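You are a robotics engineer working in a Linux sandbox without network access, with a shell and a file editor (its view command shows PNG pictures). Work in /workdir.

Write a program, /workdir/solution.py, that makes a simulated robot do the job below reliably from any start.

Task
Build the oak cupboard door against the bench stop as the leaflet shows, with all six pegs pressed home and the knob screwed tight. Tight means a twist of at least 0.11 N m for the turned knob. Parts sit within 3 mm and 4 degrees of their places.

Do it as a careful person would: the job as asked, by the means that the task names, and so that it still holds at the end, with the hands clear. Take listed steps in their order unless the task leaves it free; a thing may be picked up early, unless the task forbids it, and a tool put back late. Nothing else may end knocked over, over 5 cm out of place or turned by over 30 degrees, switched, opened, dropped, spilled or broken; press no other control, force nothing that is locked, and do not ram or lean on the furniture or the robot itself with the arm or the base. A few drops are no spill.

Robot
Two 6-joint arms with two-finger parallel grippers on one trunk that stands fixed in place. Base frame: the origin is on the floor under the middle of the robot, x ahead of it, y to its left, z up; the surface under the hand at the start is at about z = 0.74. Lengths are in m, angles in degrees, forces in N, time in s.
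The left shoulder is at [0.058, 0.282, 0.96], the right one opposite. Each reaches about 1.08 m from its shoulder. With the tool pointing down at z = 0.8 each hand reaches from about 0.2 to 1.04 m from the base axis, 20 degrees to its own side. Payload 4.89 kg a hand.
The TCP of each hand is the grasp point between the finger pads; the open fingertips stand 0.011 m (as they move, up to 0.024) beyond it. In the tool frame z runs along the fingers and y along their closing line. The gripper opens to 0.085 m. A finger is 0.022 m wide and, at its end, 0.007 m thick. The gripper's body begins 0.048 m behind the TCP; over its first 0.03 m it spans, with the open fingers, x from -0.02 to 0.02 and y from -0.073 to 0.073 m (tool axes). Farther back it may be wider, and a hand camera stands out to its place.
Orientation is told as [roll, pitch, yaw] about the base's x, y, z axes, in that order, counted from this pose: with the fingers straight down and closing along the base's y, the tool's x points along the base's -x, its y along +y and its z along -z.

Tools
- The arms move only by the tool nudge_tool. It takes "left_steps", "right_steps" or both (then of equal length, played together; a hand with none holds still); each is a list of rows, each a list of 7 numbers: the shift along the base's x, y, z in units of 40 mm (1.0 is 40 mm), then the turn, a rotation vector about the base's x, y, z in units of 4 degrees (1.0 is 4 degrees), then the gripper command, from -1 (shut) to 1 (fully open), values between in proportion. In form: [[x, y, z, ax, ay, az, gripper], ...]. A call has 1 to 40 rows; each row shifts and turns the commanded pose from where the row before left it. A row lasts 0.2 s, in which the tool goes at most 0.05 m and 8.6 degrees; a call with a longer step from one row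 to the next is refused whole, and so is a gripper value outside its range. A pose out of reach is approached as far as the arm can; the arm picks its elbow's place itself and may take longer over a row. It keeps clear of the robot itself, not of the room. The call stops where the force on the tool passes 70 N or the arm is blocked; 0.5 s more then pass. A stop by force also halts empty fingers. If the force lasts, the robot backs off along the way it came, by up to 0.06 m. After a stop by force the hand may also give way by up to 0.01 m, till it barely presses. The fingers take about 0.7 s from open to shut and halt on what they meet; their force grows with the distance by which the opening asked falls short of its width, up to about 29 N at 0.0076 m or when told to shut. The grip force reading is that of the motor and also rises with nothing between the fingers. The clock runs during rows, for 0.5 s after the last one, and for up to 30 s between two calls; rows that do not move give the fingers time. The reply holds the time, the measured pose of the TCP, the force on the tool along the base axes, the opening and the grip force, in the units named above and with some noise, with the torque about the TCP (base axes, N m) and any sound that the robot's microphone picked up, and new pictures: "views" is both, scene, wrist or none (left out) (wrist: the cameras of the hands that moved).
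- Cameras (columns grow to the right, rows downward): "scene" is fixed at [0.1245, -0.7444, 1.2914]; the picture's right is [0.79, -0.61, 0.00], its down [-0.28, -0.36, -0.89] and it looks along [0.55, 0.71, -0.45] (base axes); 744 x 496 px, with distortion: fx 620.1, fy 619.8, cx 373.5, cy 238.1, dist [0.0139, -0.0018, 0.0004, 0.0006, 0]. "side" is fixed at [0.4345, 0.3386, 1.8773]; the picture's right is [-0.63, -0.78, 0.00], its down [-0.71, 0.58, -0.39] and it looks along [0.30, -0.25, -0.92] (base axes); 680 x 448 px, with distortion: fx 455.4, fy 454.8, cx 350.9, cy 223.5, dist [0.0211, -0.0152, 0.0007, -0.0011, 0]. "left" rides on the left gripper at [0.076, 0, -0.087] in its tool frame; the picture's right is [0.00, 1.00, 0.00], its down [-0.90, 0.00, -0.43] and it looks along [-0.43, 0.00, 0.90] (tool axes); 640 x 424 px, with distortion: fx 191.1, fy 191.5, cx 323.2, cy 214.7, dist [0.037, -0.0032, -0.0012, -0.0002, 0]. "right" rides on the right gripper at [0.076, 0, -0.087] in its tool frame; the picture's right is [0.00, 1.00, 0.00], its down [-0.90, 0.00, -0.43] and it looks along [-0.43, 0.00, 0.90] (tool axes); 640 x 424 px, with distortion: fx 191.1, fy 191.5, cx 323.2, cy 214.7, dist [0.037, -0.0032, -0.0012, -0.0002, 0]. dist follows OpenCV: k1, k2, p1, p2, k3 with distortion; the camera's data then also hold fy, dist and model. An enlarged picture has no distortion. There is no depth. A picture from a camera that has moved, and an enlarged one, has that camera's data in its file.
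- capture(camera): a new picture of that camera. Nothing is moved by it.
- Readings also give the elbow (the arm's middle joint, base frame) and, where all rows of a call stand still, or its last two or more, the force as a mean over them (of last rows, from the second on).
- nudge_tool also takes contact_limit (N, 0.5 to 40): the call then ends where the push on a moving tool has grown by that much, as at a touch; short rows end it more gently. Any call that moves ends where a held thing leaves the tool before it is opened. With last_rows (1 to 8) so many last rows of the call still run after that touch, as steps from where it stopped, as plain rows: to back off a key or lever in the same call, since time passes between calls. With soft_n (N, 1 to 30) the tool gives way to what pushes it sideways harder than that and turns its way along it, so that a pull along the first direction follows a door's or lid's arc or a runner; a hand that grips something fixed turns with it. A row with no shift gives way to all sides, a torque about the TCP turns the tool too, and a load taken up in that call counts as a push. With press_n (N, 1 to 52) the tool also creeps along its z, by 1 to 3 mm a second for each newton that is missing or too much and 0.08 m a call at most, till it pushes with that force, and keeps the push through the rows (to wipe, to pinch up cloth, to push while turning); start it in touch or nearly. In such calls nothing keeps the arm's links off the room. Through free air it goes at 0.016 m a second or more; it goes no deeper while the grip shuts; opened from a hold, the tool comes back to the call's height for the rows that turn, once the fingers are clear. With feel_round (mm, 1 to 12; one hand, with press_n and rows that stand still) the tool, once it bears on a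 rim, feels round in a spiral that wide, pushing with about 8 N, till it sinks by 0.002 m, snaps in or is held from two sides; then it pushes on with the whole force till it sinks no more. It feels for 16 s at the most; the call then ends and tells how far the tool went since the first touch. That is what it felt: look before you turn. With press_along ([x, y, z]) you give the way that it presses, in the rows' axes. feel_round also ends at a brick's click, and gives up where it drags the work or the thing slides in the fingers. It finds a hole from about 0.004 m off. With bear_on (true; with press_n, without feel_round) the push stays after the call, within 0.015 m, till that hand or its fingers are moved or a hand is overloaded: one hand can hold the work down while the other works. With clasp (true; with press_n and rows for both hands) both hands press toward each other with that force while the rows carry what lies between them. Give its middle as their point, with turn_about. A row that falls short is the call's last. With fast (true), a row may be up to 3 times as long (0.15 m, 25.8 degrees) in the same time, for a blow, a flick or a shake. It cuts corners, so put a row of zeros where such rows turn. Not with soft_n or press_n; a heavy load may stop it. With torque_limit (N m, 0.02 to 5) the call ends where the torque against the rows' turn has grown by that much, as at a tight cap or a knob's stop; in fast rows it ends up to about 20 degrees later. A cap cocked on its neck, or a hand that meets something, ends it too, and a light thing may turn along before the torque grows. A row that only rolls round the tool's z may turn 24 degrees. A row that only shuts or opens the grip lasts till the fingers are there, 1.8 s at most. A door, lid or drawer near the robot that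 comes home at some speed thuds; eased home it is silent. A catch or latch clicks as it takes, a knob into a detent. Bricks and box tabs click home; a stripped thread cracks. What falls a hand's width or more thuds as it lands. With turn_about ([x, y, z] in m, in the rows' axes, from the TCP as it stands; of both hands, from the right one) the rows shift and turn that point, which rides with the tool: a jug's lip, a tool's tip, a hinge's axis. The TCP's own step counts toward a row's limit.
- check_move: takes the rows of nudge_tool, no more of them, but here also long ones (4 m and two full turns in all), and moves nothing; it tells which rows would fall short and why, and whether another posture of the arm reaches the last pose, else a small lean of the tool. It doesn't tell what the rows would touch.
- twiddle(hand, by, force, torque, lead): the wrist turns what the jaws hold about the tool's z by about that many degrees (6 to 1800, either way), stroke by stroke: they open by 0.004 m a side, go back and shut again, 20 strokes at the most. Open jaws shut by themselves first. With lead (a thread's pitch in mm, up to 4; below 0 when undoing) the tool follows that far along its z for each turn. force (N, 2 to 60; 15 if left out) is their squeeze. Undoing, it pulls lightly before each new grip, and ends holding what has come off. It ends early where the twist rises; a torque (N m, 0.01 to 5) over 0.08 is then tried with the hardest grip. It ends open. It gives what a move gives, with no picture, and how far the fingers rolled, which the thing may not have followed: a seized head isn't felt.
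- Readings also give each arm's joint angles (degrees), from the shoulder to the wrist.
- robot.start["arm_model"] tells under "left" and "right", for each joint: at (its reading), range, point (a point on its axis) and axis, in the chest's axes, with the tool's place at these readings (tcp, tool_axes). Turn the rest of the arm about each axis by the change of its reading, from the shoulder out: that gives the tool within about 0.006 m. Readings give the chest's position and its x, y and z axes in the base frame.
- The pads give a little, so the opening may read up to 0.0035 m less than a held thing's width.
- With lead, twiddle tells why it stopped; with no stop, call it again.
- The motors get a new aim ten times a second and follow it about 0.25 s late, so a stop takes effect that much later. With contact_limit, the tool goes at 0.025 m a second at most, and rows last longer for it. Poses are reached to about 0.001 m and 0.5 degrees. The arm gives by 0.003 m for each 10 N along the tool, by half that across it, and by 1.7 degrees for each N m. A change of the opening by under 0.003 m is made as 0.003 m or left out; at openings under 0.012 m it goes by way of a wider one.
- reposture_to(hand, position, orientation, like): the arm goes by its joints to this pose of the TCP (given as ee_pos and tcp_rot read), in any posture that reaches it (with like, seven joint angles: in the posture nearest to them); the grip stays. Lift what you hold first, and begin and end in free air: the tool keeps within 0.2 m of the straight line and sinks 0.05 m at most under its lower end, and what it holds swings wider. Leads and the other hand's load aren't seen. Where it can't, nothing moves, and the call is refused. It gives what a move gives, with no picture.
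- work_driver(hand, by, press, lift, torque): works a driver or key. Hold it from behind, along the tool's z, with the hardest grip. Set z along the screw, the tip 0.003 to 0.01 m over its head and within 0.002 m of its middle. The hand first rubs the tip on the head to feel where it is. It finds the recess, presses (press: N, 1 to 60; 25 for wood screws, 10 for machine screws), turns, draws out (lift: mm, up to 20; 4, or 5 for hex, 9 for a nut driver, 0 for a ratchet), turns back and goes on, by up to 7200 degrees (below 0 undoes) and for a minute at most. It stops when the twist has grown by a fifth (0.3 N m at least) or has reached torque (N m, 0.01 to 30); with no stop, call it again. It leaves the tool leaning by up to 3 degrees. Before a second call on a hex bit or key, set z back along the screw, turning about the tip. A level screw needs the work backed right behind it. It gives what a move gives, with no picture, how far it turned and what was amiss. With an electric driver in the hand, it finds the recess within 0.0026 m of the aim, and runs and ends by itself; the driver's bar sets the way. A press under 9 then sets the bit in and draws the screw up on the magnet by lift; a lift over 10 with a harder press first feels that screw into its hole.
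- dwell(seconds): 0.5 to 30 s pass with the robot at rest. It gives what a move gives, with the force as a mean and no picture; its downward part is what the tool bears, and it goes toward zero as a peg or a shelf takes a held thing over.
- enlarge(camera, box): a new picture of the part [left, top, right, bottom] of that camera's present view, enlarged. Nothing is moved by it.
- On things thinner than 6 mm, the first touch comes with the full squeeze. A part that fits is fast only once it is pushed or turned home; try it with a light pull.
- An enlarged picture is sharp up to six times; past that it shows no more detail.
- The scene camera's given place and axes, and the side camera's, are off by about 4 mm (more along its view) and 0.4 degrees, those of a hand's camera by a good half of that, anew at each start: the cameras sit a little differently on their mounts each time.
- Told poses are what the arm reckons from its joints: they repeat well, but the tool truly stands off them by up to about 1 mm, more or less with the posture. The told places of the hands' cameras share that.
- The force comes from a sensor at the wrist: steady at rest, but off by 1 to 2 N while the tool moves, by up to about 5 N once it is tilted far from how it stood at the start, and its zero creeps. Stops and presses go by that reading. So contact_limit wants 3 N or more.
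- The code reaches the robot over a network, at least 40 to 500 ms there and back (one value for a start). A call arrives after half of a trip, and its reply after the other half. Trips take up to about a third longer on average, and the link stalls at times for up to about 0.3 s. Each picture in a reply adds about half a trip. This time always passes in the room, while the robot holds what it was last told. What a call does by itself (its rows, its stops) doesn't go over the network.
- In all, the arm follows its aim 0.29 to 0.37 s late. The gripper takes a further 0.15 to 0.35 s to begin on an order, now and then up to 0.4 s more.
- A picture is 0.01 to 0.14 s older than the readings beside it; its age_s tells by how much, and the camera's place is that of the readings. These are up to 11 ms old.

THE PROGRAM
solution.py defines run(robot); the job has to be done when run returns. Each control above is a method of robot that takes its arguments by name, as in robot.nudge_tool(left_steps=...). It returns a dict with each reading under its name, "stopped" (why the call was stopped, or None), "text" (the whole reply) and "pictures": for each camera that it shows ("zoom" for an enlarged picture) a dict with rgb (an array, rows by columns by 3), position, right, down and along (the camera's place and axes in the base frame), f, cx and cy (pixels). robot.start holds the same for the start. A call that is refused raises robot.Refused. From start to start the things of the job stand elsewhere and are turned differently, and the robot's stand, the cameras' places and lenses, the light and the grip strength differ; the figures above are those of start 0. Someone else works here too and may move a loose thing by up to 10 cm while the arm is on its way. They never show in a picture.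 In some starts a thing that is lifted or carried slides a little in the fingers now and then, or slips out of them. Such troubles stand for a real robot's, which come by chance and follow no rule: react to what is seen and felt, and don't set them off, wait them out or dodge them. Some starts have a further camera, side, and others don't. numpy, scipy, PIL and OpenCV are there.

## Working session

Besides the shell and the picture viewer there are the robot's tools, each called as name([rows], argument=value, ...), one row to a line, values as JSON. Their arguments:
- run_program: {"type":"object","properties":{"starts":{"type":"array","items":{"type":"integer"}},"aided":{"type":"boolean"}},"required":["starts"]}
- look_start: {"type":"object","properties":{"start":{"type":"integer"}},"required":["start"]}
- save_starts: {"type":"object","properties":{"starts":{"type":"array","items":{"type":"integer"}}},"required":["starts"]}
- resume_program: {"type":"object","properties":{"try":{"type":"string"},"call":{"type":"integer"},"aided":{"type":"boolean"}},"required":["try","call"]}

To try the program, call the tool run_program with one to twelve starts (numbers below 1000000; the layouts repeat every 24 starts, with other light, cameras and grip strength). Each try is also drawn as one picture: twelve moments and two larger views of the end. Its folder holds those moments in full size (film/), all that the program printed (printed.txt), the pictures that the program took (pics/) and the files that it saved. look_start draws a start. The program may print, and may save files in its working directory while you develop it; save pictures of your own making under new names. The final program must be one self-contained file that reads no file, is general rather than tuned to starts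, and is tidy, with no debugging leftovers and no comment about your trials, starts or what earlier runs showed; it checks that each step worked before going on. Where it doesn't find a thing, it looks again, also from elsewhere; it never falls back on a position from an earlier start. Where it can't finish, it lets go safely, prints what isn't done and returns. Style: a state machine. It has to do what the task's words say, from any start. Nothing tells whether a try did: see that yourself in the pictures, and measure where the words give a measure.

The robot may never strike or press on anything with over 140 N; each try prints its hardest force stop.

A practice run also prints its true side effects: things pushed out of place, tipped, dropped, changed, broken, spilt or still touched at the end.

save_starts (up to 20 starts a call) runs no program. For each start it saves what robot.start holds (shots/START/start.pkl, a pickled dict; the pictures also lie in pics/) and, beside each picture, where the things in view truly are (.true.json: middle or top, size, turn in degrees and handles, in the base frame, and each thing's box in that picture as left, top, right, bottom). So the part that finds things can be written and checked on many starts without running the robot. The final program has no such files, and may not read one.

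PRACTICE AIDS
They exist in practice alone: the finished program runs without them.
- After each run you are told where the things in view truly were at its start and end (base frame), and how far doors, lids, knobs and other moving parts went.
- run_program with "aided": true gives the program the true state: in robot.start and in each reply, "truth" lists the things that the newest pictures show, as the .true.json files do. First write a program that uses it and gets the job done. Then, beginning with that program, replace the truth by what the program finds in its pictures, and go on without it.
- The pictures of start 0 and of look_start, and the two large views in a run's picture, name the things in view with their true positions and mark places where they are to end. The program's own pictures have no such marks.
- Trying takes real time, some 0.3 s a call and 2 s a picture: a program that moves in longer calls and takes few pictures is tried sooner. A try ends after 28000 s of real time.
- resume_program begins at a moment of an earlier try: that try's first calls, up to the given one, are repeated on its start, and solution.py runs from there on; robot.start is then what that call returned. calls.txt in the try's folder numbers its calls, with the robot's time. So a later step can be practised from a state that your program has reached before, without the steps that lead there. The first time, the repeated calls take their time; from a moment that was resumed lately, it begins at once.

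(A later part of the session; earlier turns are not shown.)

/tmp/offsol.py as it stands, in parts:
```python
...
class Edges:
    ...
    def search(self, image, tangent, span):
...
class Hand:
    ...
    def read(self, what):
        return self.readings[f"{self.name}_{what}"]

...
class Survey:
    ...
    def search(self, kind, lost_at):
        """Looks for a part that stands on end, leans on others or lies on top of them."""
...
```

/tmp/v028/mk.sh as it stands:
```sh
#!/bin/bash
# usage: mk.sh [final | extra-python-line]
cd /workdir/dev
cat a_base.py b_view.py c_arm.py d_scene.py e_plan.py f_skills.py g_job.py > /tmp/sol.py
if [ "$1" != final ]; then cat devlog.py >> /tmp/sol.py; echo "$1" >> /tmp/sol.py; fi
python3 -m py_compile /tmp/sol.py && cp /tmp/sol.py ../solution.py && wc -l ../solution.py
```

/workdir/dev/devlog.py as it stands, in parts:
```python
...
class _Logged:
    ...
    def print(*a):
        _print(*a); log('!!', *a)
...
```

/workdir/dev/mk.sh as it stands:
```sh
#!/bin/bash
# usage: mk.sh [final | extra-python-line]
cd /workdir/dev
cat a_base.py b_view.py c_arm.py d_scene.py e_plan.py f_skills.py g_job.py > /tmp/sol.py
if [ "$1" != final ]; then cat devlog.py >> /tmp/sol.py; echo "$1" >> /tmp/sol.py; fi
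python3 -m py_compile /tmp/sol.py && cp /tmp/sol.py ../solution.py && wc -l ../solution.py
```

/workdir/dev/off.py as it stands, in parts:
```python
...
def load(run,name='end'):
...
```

```bash
cd /workdir/dev; cat > t11.py <<'EOF'
# slips in logged runs: what, where the hand was, where the part was found afterwards
import glob,re,numpy as np,pickle
for f in sorted(glob.glob('/workdir/runs/0[23]*_start*/trace.txt')):
    L=open(f).read().split('\n')
    for i,l in enumerate(L):
        if l.startswith('#') and 'left the tool' in l:
            k=next((x for x in L[i::-1] if re.match(r'>> reach ',x)),None)
            if not k: continue
            kind=k.split()[2]
            if kind not in('peg','knob'): continue
            pos=np.array(eval(re.search(r'-> (\[[^]]*\])',l).group(1)))*1000
            d=re.search(r' n(\d+) d(\[[^]]*\])',l); row=re.search(r'in row (\d+)',l)
            nxt=next((x for x in L[i:] if x.startswith('>> found')),'')
            prv=next((x for x in L[i::-1] if x.startswith('>> found')),'')
            P=lambda s:[np.array([float(a),float(b)]) for a,b in re.findall(kind+r'\(([-\d.]+) ([-\d.]+)',s)]
            new=[p for p in P(nxt) if all(np.linalg.norm(p-q)>8 for q in P(prv))]
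            print(f.split('/')[3],kind,'from',k.split()[4:6],'row',row and row.group(1),'/',d and d.group(1),d and d.group(2),'hand',pos.round(),'found',[p.round().tolist() for p in new])
EOF
python3 t11.py; python3 - <<'EOF'
import pickle,glob,numpy as np
for r in ('036_start67','035_start50','035_start52','036_start70','036_start81'):
    d=pickle.load(open(f'/workdir/runs/{r}/end.pkl','rb')); print(r,d['bench'].round(3).tolist(),d['stop'][:2,3].round(3))
EOF
```

```text
027_start6 peg from ['(839.5', '391.0'] row 6 / 23 [-218.8, -445.8, 46.9] hand [741. 344. 804.] found [[805.0, 424.0]]
028_start14 peg from ['(976.4', '112.9'] row 10 / 17 [-175.8, 345.7, 21.8] hand [681. -11. 813.] found []
028_start16 peg from ['(729.1', '289.6'] row 8 / 19 [46.4, -289.1, 29.1] hand [602. 170. 821.] found [[614.0, 185.0]]
028_start6 peg from ['(728.9', '435.3'] row 8 / 22 [46.1, -458.8, 29.1] hand [618. 234. 821.] found [[655.0, 304.0]]
035_start58 peg from ['(734.6', '534.3'] row 12 / 24 [-193.5, -610.9, 46.8] hand [546. 231. 814.] found [[652.0, 279.0]]
036_start68 peg from ['(720.5', '169.5'] row 5 / 31 [110.3, -335.1, 46.7] hand [699. 147. 800.] found [[724.0, 173.0]]
036_start70 peg from ['(679.1', '235.7'] row 14 / 15 [46.4, -209.3, 29.1] hand [725.  27. 820.] found [[622.0, 128.0], [713.0, 101.0]]
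036_start67 [[0.494, -0.748], [1.158, 0.548]] [ 0.809 -0.1  ]
035_start50 [[0.398, -0.65], [1.094, 0.648]] [ 0.711 -0.001]
035_start52 [[0.544, -0.6], [1.16, 0.698]] [0.86 0.05]
036_start70 [[0.398, -0.748], [1.094, 0.55]] [ 0.711 -0.099]
036_start81 [[0.546, -0.65], [1.164, 0.648]] [ 0.861 -0.001]
```

```bash
cd /workdir; cat > solution.py <<'EOF'
def run(robot):
    print(robot.start["text"][:900])
EOF
cd runs/039_start500035/pics; python3 - <<'EOF'
import glob,json
fs=sorted(glob.glob('*_zoom.json'))
calls=[l.split() for l in open('../calls.txt') if 'enlarge' in l]
for f,c in zip(fs,calls):
    if 78<=int(c[0])<=120: print(c[0],f,json.load(open(f))['position'])
EOF
```

```text
78 097_zoom.json [0.7071, 0.3252, 0.9135]
80 1000_zoom.json [0.7996, -0.4494, 1.1093]
86 1002_zoom.json [0.7979, 0.4489, 1.1085]
88 1003_zoom.json [0.799, -0.139, 1.1097]
94 1005_zoom.json [0.6942, 0.4498, 1.0863]
95 1006_zoom.json [0.6946, -0.1394, 1.0863]
102 1008_zoom.json [0.5249, 0.4492, 1.0867]
104 1009_zoom.json [0.5261, -0.1393, 1.0869]
111 100_zoom.json [0.6878, -0.049, 0.8963]
113 1012_zoom.json [0.4941, 0.1994, 1.0859]
119 1013_zoom.json [0.4963, -0.3893, 1.087]
120 1015_zoom.json [0.6639, 0.1993, 1.0857]
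```

resume_program(try="039_start500035", call=116)

```text
start 500035: the program ran to its end; ended at 236 s after 0 calls; force stops 0; side effects: salt peg2 on the floor; picture: runs/040_start500035/film.png
truly, at the start (base frame, m): closing stile middle [0.554, -0.11, 0.755], turned 94.0 degrees; end rail middle [0.63, 0.223, 0.75], turned 53.0 degrees; middle rail middle [0.604, 0.087, 0.75], turned -83.0 degrees; end rail middle [0.66, -0.118, 0.75], turned 158.0 degrees; tongued board middle [0.583, -0.32, 0.75], turned -86.0 degrees; tongued board middle [0.576, -0.443, 0.75], turned 27.0 degrees; tongued board middle [0.652, -0.274, 0.75], turned -92.0 degrees; tongued board middle [0.675, -0.528, 0.75], turned -82.0 degrees; tongued board middle [0.823, -0.34, 0.75], turned 175.0 degrees; tongued board middle [0.827, -0.495, 0.75], turned -65.0 degrees; joint peg middle [0.845, 0.327, 0.747], turned -129.0 degrees; joint peg middle [0.747, 0.196, 0.747], turned 87.0 degrees; joint peg middle [0.779, 0.09, 0.747], turned -86.0 degrees; joint peg middle [0.941, 0.272, 0.747], turned 167.0 degrees; joint peg middle [0.935, 0.188, 0.747], turned -101.0 degrees; joint peg middle [0.862, 0.115, 0.747], turned -14.0 degrees
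truly, at the end (base frame, m): closing stile middle [0.554, -0.11, 0.755], turned 94.0 degrees; end rail middle [0.691, 0.067, 0.75], turned -70.0 degrees; middle rail middle [0.75, -0.101, 0.75], turned -90.0 degrees; end rail middle [0.741, 0.331, 0.75], turned 135.0 degrees; tongued board middle [0.583, -0.32, 0.75], turned -86.0 degrees; tongued board middle [0.576, -0.443, 0.75], turned 27.0 degrees; tongued board middle [0.652, -0.274, 0.75], turned -92.0 degrees; tongued board middle [0.675, -0.528, 0.75], turned -82.0 degrees; tongued board middle [0.823, -0.34, 0.75], turned 175.0 degrees; tongued board middle [0.827, -0.495, 0.75], turned -65.0 degrees; joint peg middle [0.845, 0.327, 0.747], turned -129.0 degrees; joint peg middle [0.747, 0.196, 0.747], turned 87.0 degrees; joint peg middle [0.587, 0.298, 0.747], turned -33.0 degrees; joint peg middle [0.941, 0.272, 0.747], turned 167.0 degrees; joint peg middle [0.935, 0.188, 0.747], turned -101.0 degrees; joint peg middle [0.862, 0.115, 0.747], turned -14.0 degrees
time: 236.4
left_ee_pos: [0.6966, 0.0367, 0.7991]
left_tcp_rot: [-0.2, 0.0, -171.5]
left_wrist_force: [-0.2, 0.5, -0.6]
left_ft_torque: [-0.06, -0.02, -0.01]
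left_finger_gap: 0.0
left_gripper_force: 26.5
left_joint angles: [20.7, 45.7, 0.0, 77.7, 123.2, 90.1, -150.8]
left_elbow: [0.3421, 0.3059, 1.257]
right_ee_pos: [0.5011, -0.5494, 0.95]
right_tcp_rot: [-0.3, -0.1, 0.2]
right_wrist_force: [-0.2, -0.2, 0.8]
right_ft_torque: [0.02, -0.05, 0.0]
right_finger_gap: 0.0852
right_gripper_force: 0.1
right_joint angles: [-33.2, -0.3, 0.0, 119.9, 119.8, 90.2, -33.4]
right_elbow: [0.0621, -0.413, 1.385]
left joints allow a turn about the tool's z of: [20.0, -320.0]
chest position: [0.0001, -0.0003, 0.9599]
chest axes: [[1.0, 0.0, 0.0], [0.0, 1.0, 0.0001], [0.0, -0.0001, 1.0]]
stopped in row 22 (left hand): the held thing left the tool; the commanded pose is now the measured one
```

resume_program(try="039_start500035", call=115)

```text
start 500035: the program ran to its end; ended at 231 s after 0 calls; force stops 0; side effects: salt rail0 is still touched; picture: runs/041_start500035/film.png
truly, at the start (base frame, m): closing stile middle [0.554, -0.11, 0.755], turned 94.0 degrees; end rail middle [0.63, 0.223, 0.75], turned 53.0 degrees; middle rail middle [0.604, 0.087, 0.75], turned -83.0 degrees; end rail middle [0.66, -0.118, 0.75], turned 158.0 degrees; tongued board middle [0.583, -0.32, 0.75], turned -86.0 degrees; tongued board middle [0.576, -0.443, 0.75], turned 27.0 degrees; tongued board middle [0.652, -0.274, 0.75], turned -92.0 degrees; tongued board middle [0.675, -0.528, 0.75], turned -82.0 degrees; tongued board middle [0.823, -0.34, 0.75], turned 175.0 degrees; tongued board middle [0.827, -0.495, 0.75], turned -65.0 degrees; joint peg middle [0.845, 0.327, 0.747], turned -129.0 degrees; joint peg middle [0.747, 0.196, 0.747], turned 87.0 degrees; joint peg middle [0.779, 0.09, 0.747], turned -86.0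 degrees; joint peg middle [0.941, 0.272, 0.747], turned 167.0 degrees; joint peg middle [0.935, 0.188, 0.747], turned -101.0 degrees; joint peg middle [0.862, 0.115, 0.747], turned -14.0 degrees
truly, at the end (base frame, m): closing stile middle [0.554, -0.11, 0.755], turned 94.0 degrees; end rail middle [0.63, 0.223, 0.751], turned 53.0 degrees; middle rail middle [0.75, -0.101, 0.75], turned -90.0 degrees; end rail middle [0.741, 0.331, 0.75], turned 135.0 degrees; tongued board middle [0.583, -0.32, 0.75], turned -86.0 degrees; tongued board middle [0.576, -0.443, 0.75], turned 27.0 degrees; tongued board middle [0.652, -0.274, 0.75], turned -92.0 degrees; tongued board middle [0.675, -0.528, 0.75], turned -82.0 degrees; tongued board middle [0.823, -0.34, 0.75], turned 175.0 degrees; tongued board middle [0.827, -0.495, 0.75], turned -65.0 degrees; joint peg middle [0.845, 0.327, 0.747], turned -129.0 degrees; joint peg middle [0.747, 0.196, 0.747], turned 87.0 degrees; joint peg middle [0.724, 0.121, 0.747], turned 0.0 degrees; joint peg middle [0.941, 0.272, 0.747], turned 167.0 degrees; joint peg middle [0.935, 0.188, 0.747], turned -101.0 degrees; joint peg middle [0.862, 0.115, 0.747], turned -14.0 degrees
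time: 231.2
left_ee_pos: [0.6294, 0.2228, 0.7645]
left_tcp_rot: [0.1, -0.3, -37.1]
left_wrist_force: [0.4, 0.0, -0.1]
left_mean force: [-0.04, 0.13, 0.41]
left_ft_torque: [-0.02, 0.02, -0.02]
left_finger_gap: 0.0401
left_gripper_force: 32.9
left_joint angles: [6.2, 34.3, 0.0, 106.7, 141.3, 89.9, -30.8]
left_elbow: [0.2971, 0.3869, 1.3109]
right_ee_pos: [0.5009, -0.5493, 0.9502]
right_tcp_rot: [-0.3, -0.1, 0.2]
right_wrist_force: [0.0, -0.3, 0.7]
right_mean force: [-0.04, -0.05, 0.75]
right_ft_torque: [0.05, -0.02, -0.01]
right_finger_gap: 0.0852
right_gripper_force: 0.0
right_joint angles: [-33.2, -0.3, 0.0, 119.8, 119.8, 90.2, -33.4]
right_elbow: [0.062, -0.413, 1.3847]
left joints allow a turn about the tool's z of: [140.0, -200.0]
chest position: [0.0001, -0.0002, 0.9599]
chest axes: [[1.0, 0.0, 0.0], [0.0, 1.0, 0.0], [0.0, 0.0, 1.0]]
```

```bash
cd /workdir/dev; ./mk.sh final; md5sum /workdir/solution.py v035/solution_final.py; wc -l /workdir/solution.py
```

```text
2193 ../solution.py
d97fc2c6d30efaf0847e3968125f2abb  /workdir/solution.py
d97fc2c6d30efaf0847e3968125f2abb  v035/solution_final.py
2193 /workdir/solution.py
```

```bash
cd /workdir/dev; cat e_plan.py
```

```text
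# ------------------------------------------------------------------ planning
HOVER = 0.045               # how far over a grip the hand stops to look
DOOR_DEEP = 0.225           # the room in front of the hinge stile that the work needs
MAKESHIFT = 2.0             # the cost of a grip that will only do for laying a part aside
SHOVE_OFFSETS = (0, -0.007, 0.007, -0.021, 0.021)
SHOVE_ATTITUDES = ((0, 0), (180, 0), (90, 0), (-90, 0), (90, 35), (-90, 35), (180, 30), (180, 45))   # yaw, tilt
ROLL_CONTACTS = ((-0.011, 0), (0.011, 0), *itertools.product((0, -0.005, 0.005), (0, -15, 15)))       # aside, lean

Grip = collections.namedtuple("Grip", "hand part held aim width gap cost")
Carry = collections.namedtuple("Carry", "grip goal aim cost")
Choice = collections.namedtuple("Choice", "hand aim cost")
Stroke = collections.namedtuple("Stroke", "hand aim end shift cost")


@functools.lru_cache(maxsize=None)
def gripper(gap):
    """Points all over the fingers, and over the rest of the gripper, in the tool frame."""
    tip, half, inner = finger_tip(gap), FINGER_WIDE / 2, gap / 2
    finger = np.r_[cloud((-half, inner, tip - 0.004), (half, inner + FINGER_THICK, tip), 0.006),
                   cloud((-half, inner, tip - 0.037), (half, inner + 0.0135, tip - 0.004), 0.007)]
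    link = np.concatenate([
        cloud((-x, y - 0.02, z), (x, y, z), 0.011)
        for x, y, z in np.linspace((0.013, inner + 0.0135, tip - 0.037), (0.02, 0.073, -0.065), 6)])
    body = [cloud(low, high, 0.018) for low, high in (
        ((-0.02, -0.073, -0.1), (0.02, 0.073, -0.065)), ((-0.04, -0.04, -0.2), (0.04, 0.04, -0.1)),
        ((-0.055, -0.02, -0.125), (-0.035, 0.02, -0.085)), ((0.06, -0.016, -0.118), (0.098, 0.016, -0.084)))]
    return np.r_[finger, finger * (1, -1, 1)], np.concatenate([link, link * (1, -1, 1), *body])


def oak_grips(part):
    """Tool poses across an oak part, with the width gripped and what speaks against each."""
    shape, best = part.shape, {"rail": 0.0, "board": 0.024, "stile": 0.035}[part.kind]
    offsets = {"rail": (0, -0.035, 0.035), "board": (0.024, 0, -0.024), "stile": (0.035, -0.035)}[part.kind]
    depths = (0.018, 0.011) if part.askew else (0.018,)
    for ahead, flip, tilt, depth in itertools.product(offsets, (0, 180), (0, 15, 30, -15), depths):
        point = ahead * heading(flip) + (shape.height - depth + 0.011 * abs(heading(tilt)[1])) * UP
        local = Aim.placing((0, 0, finger_tip(shape.width)), point, flip, tilt)
        yield part.pose @ local.pose, shape.width, abs(ahead - best) + 0.005 * abs(tilt) + 10 * (0.018 - depth)


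def turned_grips(part):
    """Tool poses on a peg or the knob, with the width gripped and what speaks against each."""
    shape, axis, knob = part.shape, part.pose[:3, 0], part.kind == "knob"
    if abs(axis[2]) > 0.8:
        tip = (0, 0, finger_tip(shape.width) - (0.008 if knob else 0.004))
        for yaw, tilt in itertools.product(range(0, 360, 20), (0, 20, 35, 45)):
            rise = 0.002 * (tilt > 20)
            yield Aim.placing(tip, part.centre + rise * UP, yaw, tilt).pose, shape.width, 0.005 * tilt
        return
    floor = part.centre[2] - min(shape.width / 2 - 0.001, 0.011)
    for flip, tilt in itertools.product((0, 180), (-45, -20, 0, 20, 45)):
        yaw = bearing(axis) + flip
        towards_foot = tilt * (1 if flip == 0 else -1) > 0
        back = 0.0035 if towards_foot and abs(tilt) == 45 and not knob else 0.0
        point = np.r_[(part.centre - back * axis)[:2], floor] - 0.006 * np.sign(tilt) * heading(yaw) * (not back)
        aim = Aim.touching(point, shape.width, yaw, tilt)
        yield aim.pose, shape.width, 0.02 * (tilt > 0) + 0.001 * abs(tilt)
        for roll in (-8, 8, -14, 14):
            rolled = Aim.of(part.pose @ frame(axes=turn((roll, 0, 0))) @ inverse(part.pose) @ aim.pose, yaw)
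            rise = (shape.width / 2 + 0.01) * abs(heading(roll)[1])
            yield rolled.raised(rise).pose, shape.width, MAKESHIFT + 0.04 * abs(roll) + 0.001 * abs(tilt)
        for shift in (0.007, -0.007, -0.012) if tilt == 0 else ():
            yield aim.moved(shift * axis).pose, shape.width, MAKESHIFT + 20 * abs(shift)
    if not knob:
        middle = part.centre + axis * (shape.crown + shape.foot) / 2
        for flip, tilt, aside in itertools.product((90, -90), (0, 20, 45), (0, -0.007, 0.007)):
            yaw, width = bearing(axis) + flip, shape.foot - shape.crown
            point = np.r_[middle[:2], floor] + (aside - 0.005 * np.sign(tilt)) * heading(yaw)
            cost = MAKESHIFT + 0.2 + 0.002 * tilt + 20 * abs(aside)
            if tilt < 45 or not aside:
                yield Aim.touching(point, width, yaw, tilt).pose, width, cost


def cheapest(options, surcharge):
    """The option whose cost and surcharge are least together; None if all are endless."""
    best = None
    for option in sorted(options, key=lambda o: o.cost):
        if option.cost >= (best.cost if best else math.inf):
            break
        cost = option.cost + surcharge(option)
        if cost < (best.cost if best else math.inf):
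            best = option._replace(cost=cost)
    return best


class Planner:
    """Chooses hands, grips, places and routes that the arms reach without touching anything."""

    def __init__(self, scene, hands):
        self.scene, self.hands = scene, hands
        self.failed = []                    # aims that led to trouble, to be tried last

    def room(self, hand, aim, gap, blocks, load=None):
        """How near the hand, and what it holds, comes to the blocks, the bench or the leaflet."""
        fingers, body = (apply(aim.pose, points) for points in gripper(round(gap, 3)))
        points = np.r_[fingers, body] if load is None else np.r_[fingers, body, apply(aim.pose, load)]
        leaflet, joints, low = self.scene.leaflet, hand.joints(aim), points[points[:, 2] < BENCH + 0.08]
        rooms = [leaflet.distance(points).min() - 0.008, leaflet.distance(joints).min() - 0.07,
                 body[:, 2].min() - BENCH - 0.005, joints[:, 2].min() - BENCH - 0.1]
        if len(low):
            rooms += [block.distance(low).min() for block in blocks
                      if length(block.pose[:3, 3] - aim.point) < length(block.half) + 0.2]
        return min(rooms)

    def tightness(self, hand, aim, gap, blocks):
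        """A cost for little room at an aim and above it; endless where the hand does not fit."""
        room = self.room(hand, aim, gap, blocks)
        if room < 0.0015 or self.room(hand, aim.raised(HOVER), gap, blocks) < 0.003:
            return math.inf
        return 40 * max(0.0, 0.007 - room)

    def strain(self, hand, aim):
        """A cost for an aim near the arm's limits or near an earlier failure; endless out of reach."""
        slack = min(hand.slack(aim), hand.slack(aim.raised(HOVER + 0.01)))
        if slack < 0 or abs(aim.tilt) > 58:
            return math.inf
        return 4 * max(0.0, 0.025 - slack) + sum(
            0.25 for other, failed in self.failed if other is hand and failed.near(aim, 0.015, 12))

    def effort(self, hand, aim, start):
        """A cost for getting from the start to the aim."""
        if start.near(aim, 0.015, 8):
            return self.strain(hand, aim) - 0.1
        return self.strain(hand, aim) + 0.2 * length(aim.point - start.point) + 3e-4 * abs(aim.yaw - start.yaw)

    def choose(self, options, gap, *without):
        """The best hand and aim among (tool pose, cost) options."""
        blocks, choices = self.scene.blocks(*without), []
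        for hand in self.hands:
            start = hand.aim
            for pose, cost in options:
                aim = hand.aim_for(pose)
                choices.append(Choice(hand, aim, cost + self.effort(hand, aim, start)))
        best = cheapest(choices, lambda c: self.tightness(c.hand, c.aim, gap, blocks))
        return best[:2] if best else (None, None)

    def viewpoint(self, eye, targets, yaw=None, hands=None):
        """A hand and an aim with the camera at the eye, best with that yaw, so that the targets
        are in the picture and the first of them is clear of the fingers."""
        options = []
        for angles in itertools.product((yaw or 0) + np.arange(0, 360, 30), (0, -25, 20)):
            aim = Aim.placing(CAMERA_ON_TOOL[:3, 3], eye, *angles)
            x, y, z = (unit(targets - eye) @ aim.axes).T
            if x[0] > -0.5 * z[0] and all(x < 0.3 * z) and all(abs(y) < 1.2 * z):
                off_yaw = 0 if yaw is None else abs(wrap(aim.yaw - yaw, 180))
                options.append((aim.pose, 0.004 * off_yaw + 0.002 * abs(aim.tilt)))
        planner = Planner(self.scene, hands or self.hands)
        planner.failed = self.failed
        return planner.choose(options, FULL_GAP)

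    def grips(self, part):
        """All the grips on the part that fit, the best first."""
        blocks, grips = self.scene.blocks(part), []
        options = list(oak_grips(part) if isinstance(part.shape, Oak) else turned_grips(part))
        for hand in self.hands:
            start = hand.aim
            for pose, width, cost in options:
                aim = hand.aim_for(pose)
                cost += self.effort(hand, aim, start)
                for spare in (0.011, 0.006) if cost < math.inf else ():
                    tightness = self.tightness(hand, aim, width + spare, blocks)
                    if tightness < math.inf:
                        grips.append(Grip(hand, part, inverse(pose) @ part.pose, aim, width, width + spare,
                                          cost + tightness + 20 * (0.011 - spare)))
        return sorted(grips, key=lambda grip: grip.cost)

    def carry(self, grips, goals, suits=None):
        """The best way to bring a part by one of the grips to one of the goals."""
        options = []
        for grip, goal in itertools.product(grips, goals):
            aim = grip.hand.aim_for(goal @ inverse(grip.held))
            if abs(aim.lean) < 25 + 20 * (goal[2, 2] < 0.9 and grip.part.askew) and (not suits or suits(grip, aim)):
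                cost = self.effort(grip.hand, aim, grip.aim) + 0.3 * length(aim.point - grip.aim.point)
                options.append(Carry(grip, goal, aim, grip.cost + cost + 0.003 * abs(aim.lean)))
        blocks = self.scene.blocks(grips[0].part) if grips else []
        return cheapest(options, lambda c: self.tightness(c.grip.hand, c.aim, c.grip.gap, blocks))

    def free_places(self, part, attitudes):
        """Poses in which the part may be laid aside with room all round it, the handiest first."""
        scene, door = self.scene, self.scene.door
        taken = (scene.heights(part) > 0).astype(np.uint8)
        paint(taken, cells(apply(door, cloud((0.02 - DOOR_DEEP, -0.17, 0), (0, 0.17, 0), math.inf))), 1)
        paint(taken, cells(scene.leaflet.corners), 1)
        edge = scene.from_edge(GRID) + (0.012 if isinstance(part.shape, Oak) else -0.04)
        free = np.minimum(CELL * ndimage.distance_transform_edt(taken == 0), edge).astype(np.float32)
        spots, found = GRID[::10, ::10][free[::10, ::10] > 0.03], []
        detour = length(spots - part.centre[:2]) + 0.7 * length(spots - apply(door, (-0.2, 0, 0))[:2])
        detour += 3 * np.maximum(np.min([length(spots - hand.base[:2]) for hand in self.hands], 0) - 0.75, 0)
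        for axes in attitudes:
            points = part.shape.points @ axes.T
            room = sample(free, cells(spots[:, None] + points[None, :, :2])).min(1)
            found += [(cost + 8 * max(0.045 - r, 0), frame((*spot, BENCH - points[:, 2].min()), axes))
                      for spot, cost, r in zip(spots, detour, room) if r > 0.026]
        return [pose for _, pose in sorted(found, key=lambda pair: pair[0])]

    def lay_aside(self, part, grips, useful=lambda: True):
        """A carry to a free place, if possible to one where the part is then useful."""
        tipped, first = part.shape in ON_EDGE.values(), None
        attitude = turn((0, 90 * (part.kind == "knob" and part.pose[2, 0] < 0.5), 0)) @ turn((40 * tipped, 0, 0))
        poses = self.free_places(part, [turn((0, 0, yaw)) @ attitude for yaw in range(0, 360, 45)]) if grips else []
        for start in range(0, min(len(poses), 1600), 32):
            carry = self.carry(grips[:40], poses[start:start + 32])
            if carry:
                first = first or carry
                with part.supposed_at(carry.goal):
                    if tipped or useful():
                        return carry
        return first

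    def put_down(self, grip):
        """An aim that brings a held part to a free place: lying if the grip allows it, else as it is."""
        part = grip.part
        carry = self.lay_aside(part, [grip]) if part.kind == "peg" else None
        places = [] if carry else self.free_places(part, [part.pose[:3, :3]])
        carry = carry or self.carry([grip], places[:200])
        return carry and carry.aim

    def prospect(self, part, shift):
        """A cost for the place to which a shift takes the part; endless if the way there is barred."""
        scene, points = self.scene, part.points
        rooms = np.min([block.distance(points + np.linspace((0, 0, 0), shift, 7)[:, None]).min(1)
                        for block in (*scene.blocks(part), scene.leaflet)], 0)
        beyond = points.mean(0) + shift + 0.06 * unit(shift)
        if rooms.min() < min(rooms[0], 0.003) - 0.001 or scene.from_edge(beyond) < 0:
            return math.inf
        with part.supposed_at(frame(shift) @ part.pose):
            remote = min(length((part.centre - hand.base)[:2]) for hand in self.hands)
            return (20 * max(0.025 - rooms[-1], 0) + 10 * max(remote - 0.82, 0) + 2 * length(shift)
                    + 2 * (not self.grips(part)))

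    def best_stroke(self, strokes, at_start, on_the_way):
        """The best stroke that starts clear of some blocks and stays clear of others."""
        strokes = [s._replace(cost=s.cost + self.strain(s.hand, s.aim) + self.strain(s.hand, s.end)) for s in strokes]
        return cheapest(strokes, lambda s: self.tightness(s.hand, s.aim, 0.0, at_start) + np.mean(
            [self.tightness(s.hand, s.aim.towards(s.end, share), 0.0, on_the_way) for share in np.linspace(0.2, 1, 5)]))

    def roll(self, peg):
        """A stroke of the shut fingertips over a lying peg's head; the peg rolls half as far."""
        crest, strokes = peg.centre + peg.shape.width / 2 * UP, []
        for way in yaw_of(peg.pose) + np.array([90, -90]):
            ahead = heading(way)
            cost = min(self.prospect(peg, far * ahead) + 10 * far for far in (0.012, 0.025, 0.05))
            for hand, lead, flip, (aside, lean) in itertools.product(
                    self.hands, (-0.004, 0.002, 0.007), (0, 180), ROLL_CONTACTS):
                point = crest + lead * ahead + aside * heading(way + 90)
                aim = hand.aim_for(Aim.touching(point, 0.0, way + flip, 0, lean).pose)
                shift = (FINGER_WIDE / 2 - lead) * ahead
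                strokes.append(Stroke(hand, aim, aim.moved(2 * shift), shift,
                                      cost + 10 * (lead + abs(aside)) + 0.005 * abs(lean)))
        return self.best_stroke(strokes, self.scene.blocks(peg), self.scene.blocks(peg))

    def shove(self, part):
        """A stroke of the shut fingertips that pushes the part along the bench, towards the open."""
        points, strokes = part.points, []
        start = np.r_[points.mean(0)[:2], points[:, 2].min() + 0.002]
        for way, far in itertools.product(range(0, 360, 15), (0.03, 0.08)):
            ahead = heading(way)
            cost = self.prospect(part, far * ahead)
            if cost == math.inf:
                continue
            for hand, aside, (yaw, tilt) in itertools.product(self.hands, SHOVE_OFFSETS, SHOVE_ATTITUDES):
                overhang = np.ptp(points[:, 2]) * math.tan(math.radians(tilt)) * (yaw == 180)
                behind = start - (((start - points) @ ahead).max() + 0.015 + overhang) * ahead
                aim = hand.aim_for(Aim.touching(behind + aside * heading(way + 90), 0.0, way + yaw, tilt).pose)
                strokes.append(Stroke(hand, aim, aim.moved((far + 0.012) * ahead), far * ahead,
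                                      cost + 2000 * aside ** 2 + 0.002 * tilt))
        return self.best_stroke(strokes, self.scene.blocks(), self.scene.blocks(part))

    def route(self, hand, goal, gap, part=None, held=None):
        """Aims from where the hand is to the goal: up, over all in the way, and down. A load
        goes over bare bench where it can, so that it lands well if it slips."""
        start, scene = hand.aim, self.scene
        blocks, load = scene.blocks(part), None if part is None else apply(held, part.shape.points)
        shell = np.concatenate([*gripper(round(gap, 3)), *([] if part is None else [load])])
        least_slack = min(hand.slack(start), hand.slack(goal), 0.001) - 0.004

        def lifted(aim, height):
            return aim.raised(max(BENCH + height - apply(aim.pose, shell)[:, 2].min(), 0))

        def clear(a, b):
            count = math.ceil(max(length(b.point - a.point) / 0.015, length(b.angles - a.angles) / 6, 1))
            between = [a.towards(b, k / count) for k in range(count + 1)]
            return (all(hand.slack(aim) > least_slack for aim in between)
                    and all(self.room(hand, aim, gap, blocks, load) > 0.0025 for aim in between))

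        vias = np.r_[[(start.point[:2] + goal.point[:2]) / 2], GRID[60:340:20, 150:-150:20].reshape(-1, 2)]
        legs = [np.linspace(end.point[:2], vias, 20, axis=1) for end in (start, goal)]
        risk = np.zeros(GRID.shape[:2], np.float32)
        if part is not None:
            risk += (scene.heights(part) > 0) + 2.0 * (scene.from_edge(GRID) < 0.03)
            paint(risk, cells(apply(scene.door, cloud((0.03, -0.2, 0), (0.2, 0.2, 0), math.inf))), 3)
            risk = cv2.blur(risk, (25, 25))
        costs = sum(length(leg[:, -1] - leg[:, 0]) * (1 + 5 * sample(risk, cells(leg)).mean(1)) for leg in legs)
        costs[0] -= 0.03
        for k in np.argsort(costs)[:80]:
            for height in (0.055, 0.1) if part is None else (0.034, 0.05, 0.08):
                up, down = lifted(start, height), lifted(goal, height)
                before, after = (length(end.point[:2] - vias[k]) for end in (start, goal))
                via = up.towards(down, before / (before + after + 1e-9))
                via = lifted(Aim((*vias[k], via.point[2]), *via.angles), height)
                path = [up, down] if k == 0 else [up, via, down]
                if all(clear(a, b) for a, b in zip(path, path[1:])):
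                    return [*path, goal] if down.point[2] > goal.point[2] + 1e-6 else path
        raise Trouble(f"no free route for the {hand.name} hand")
```

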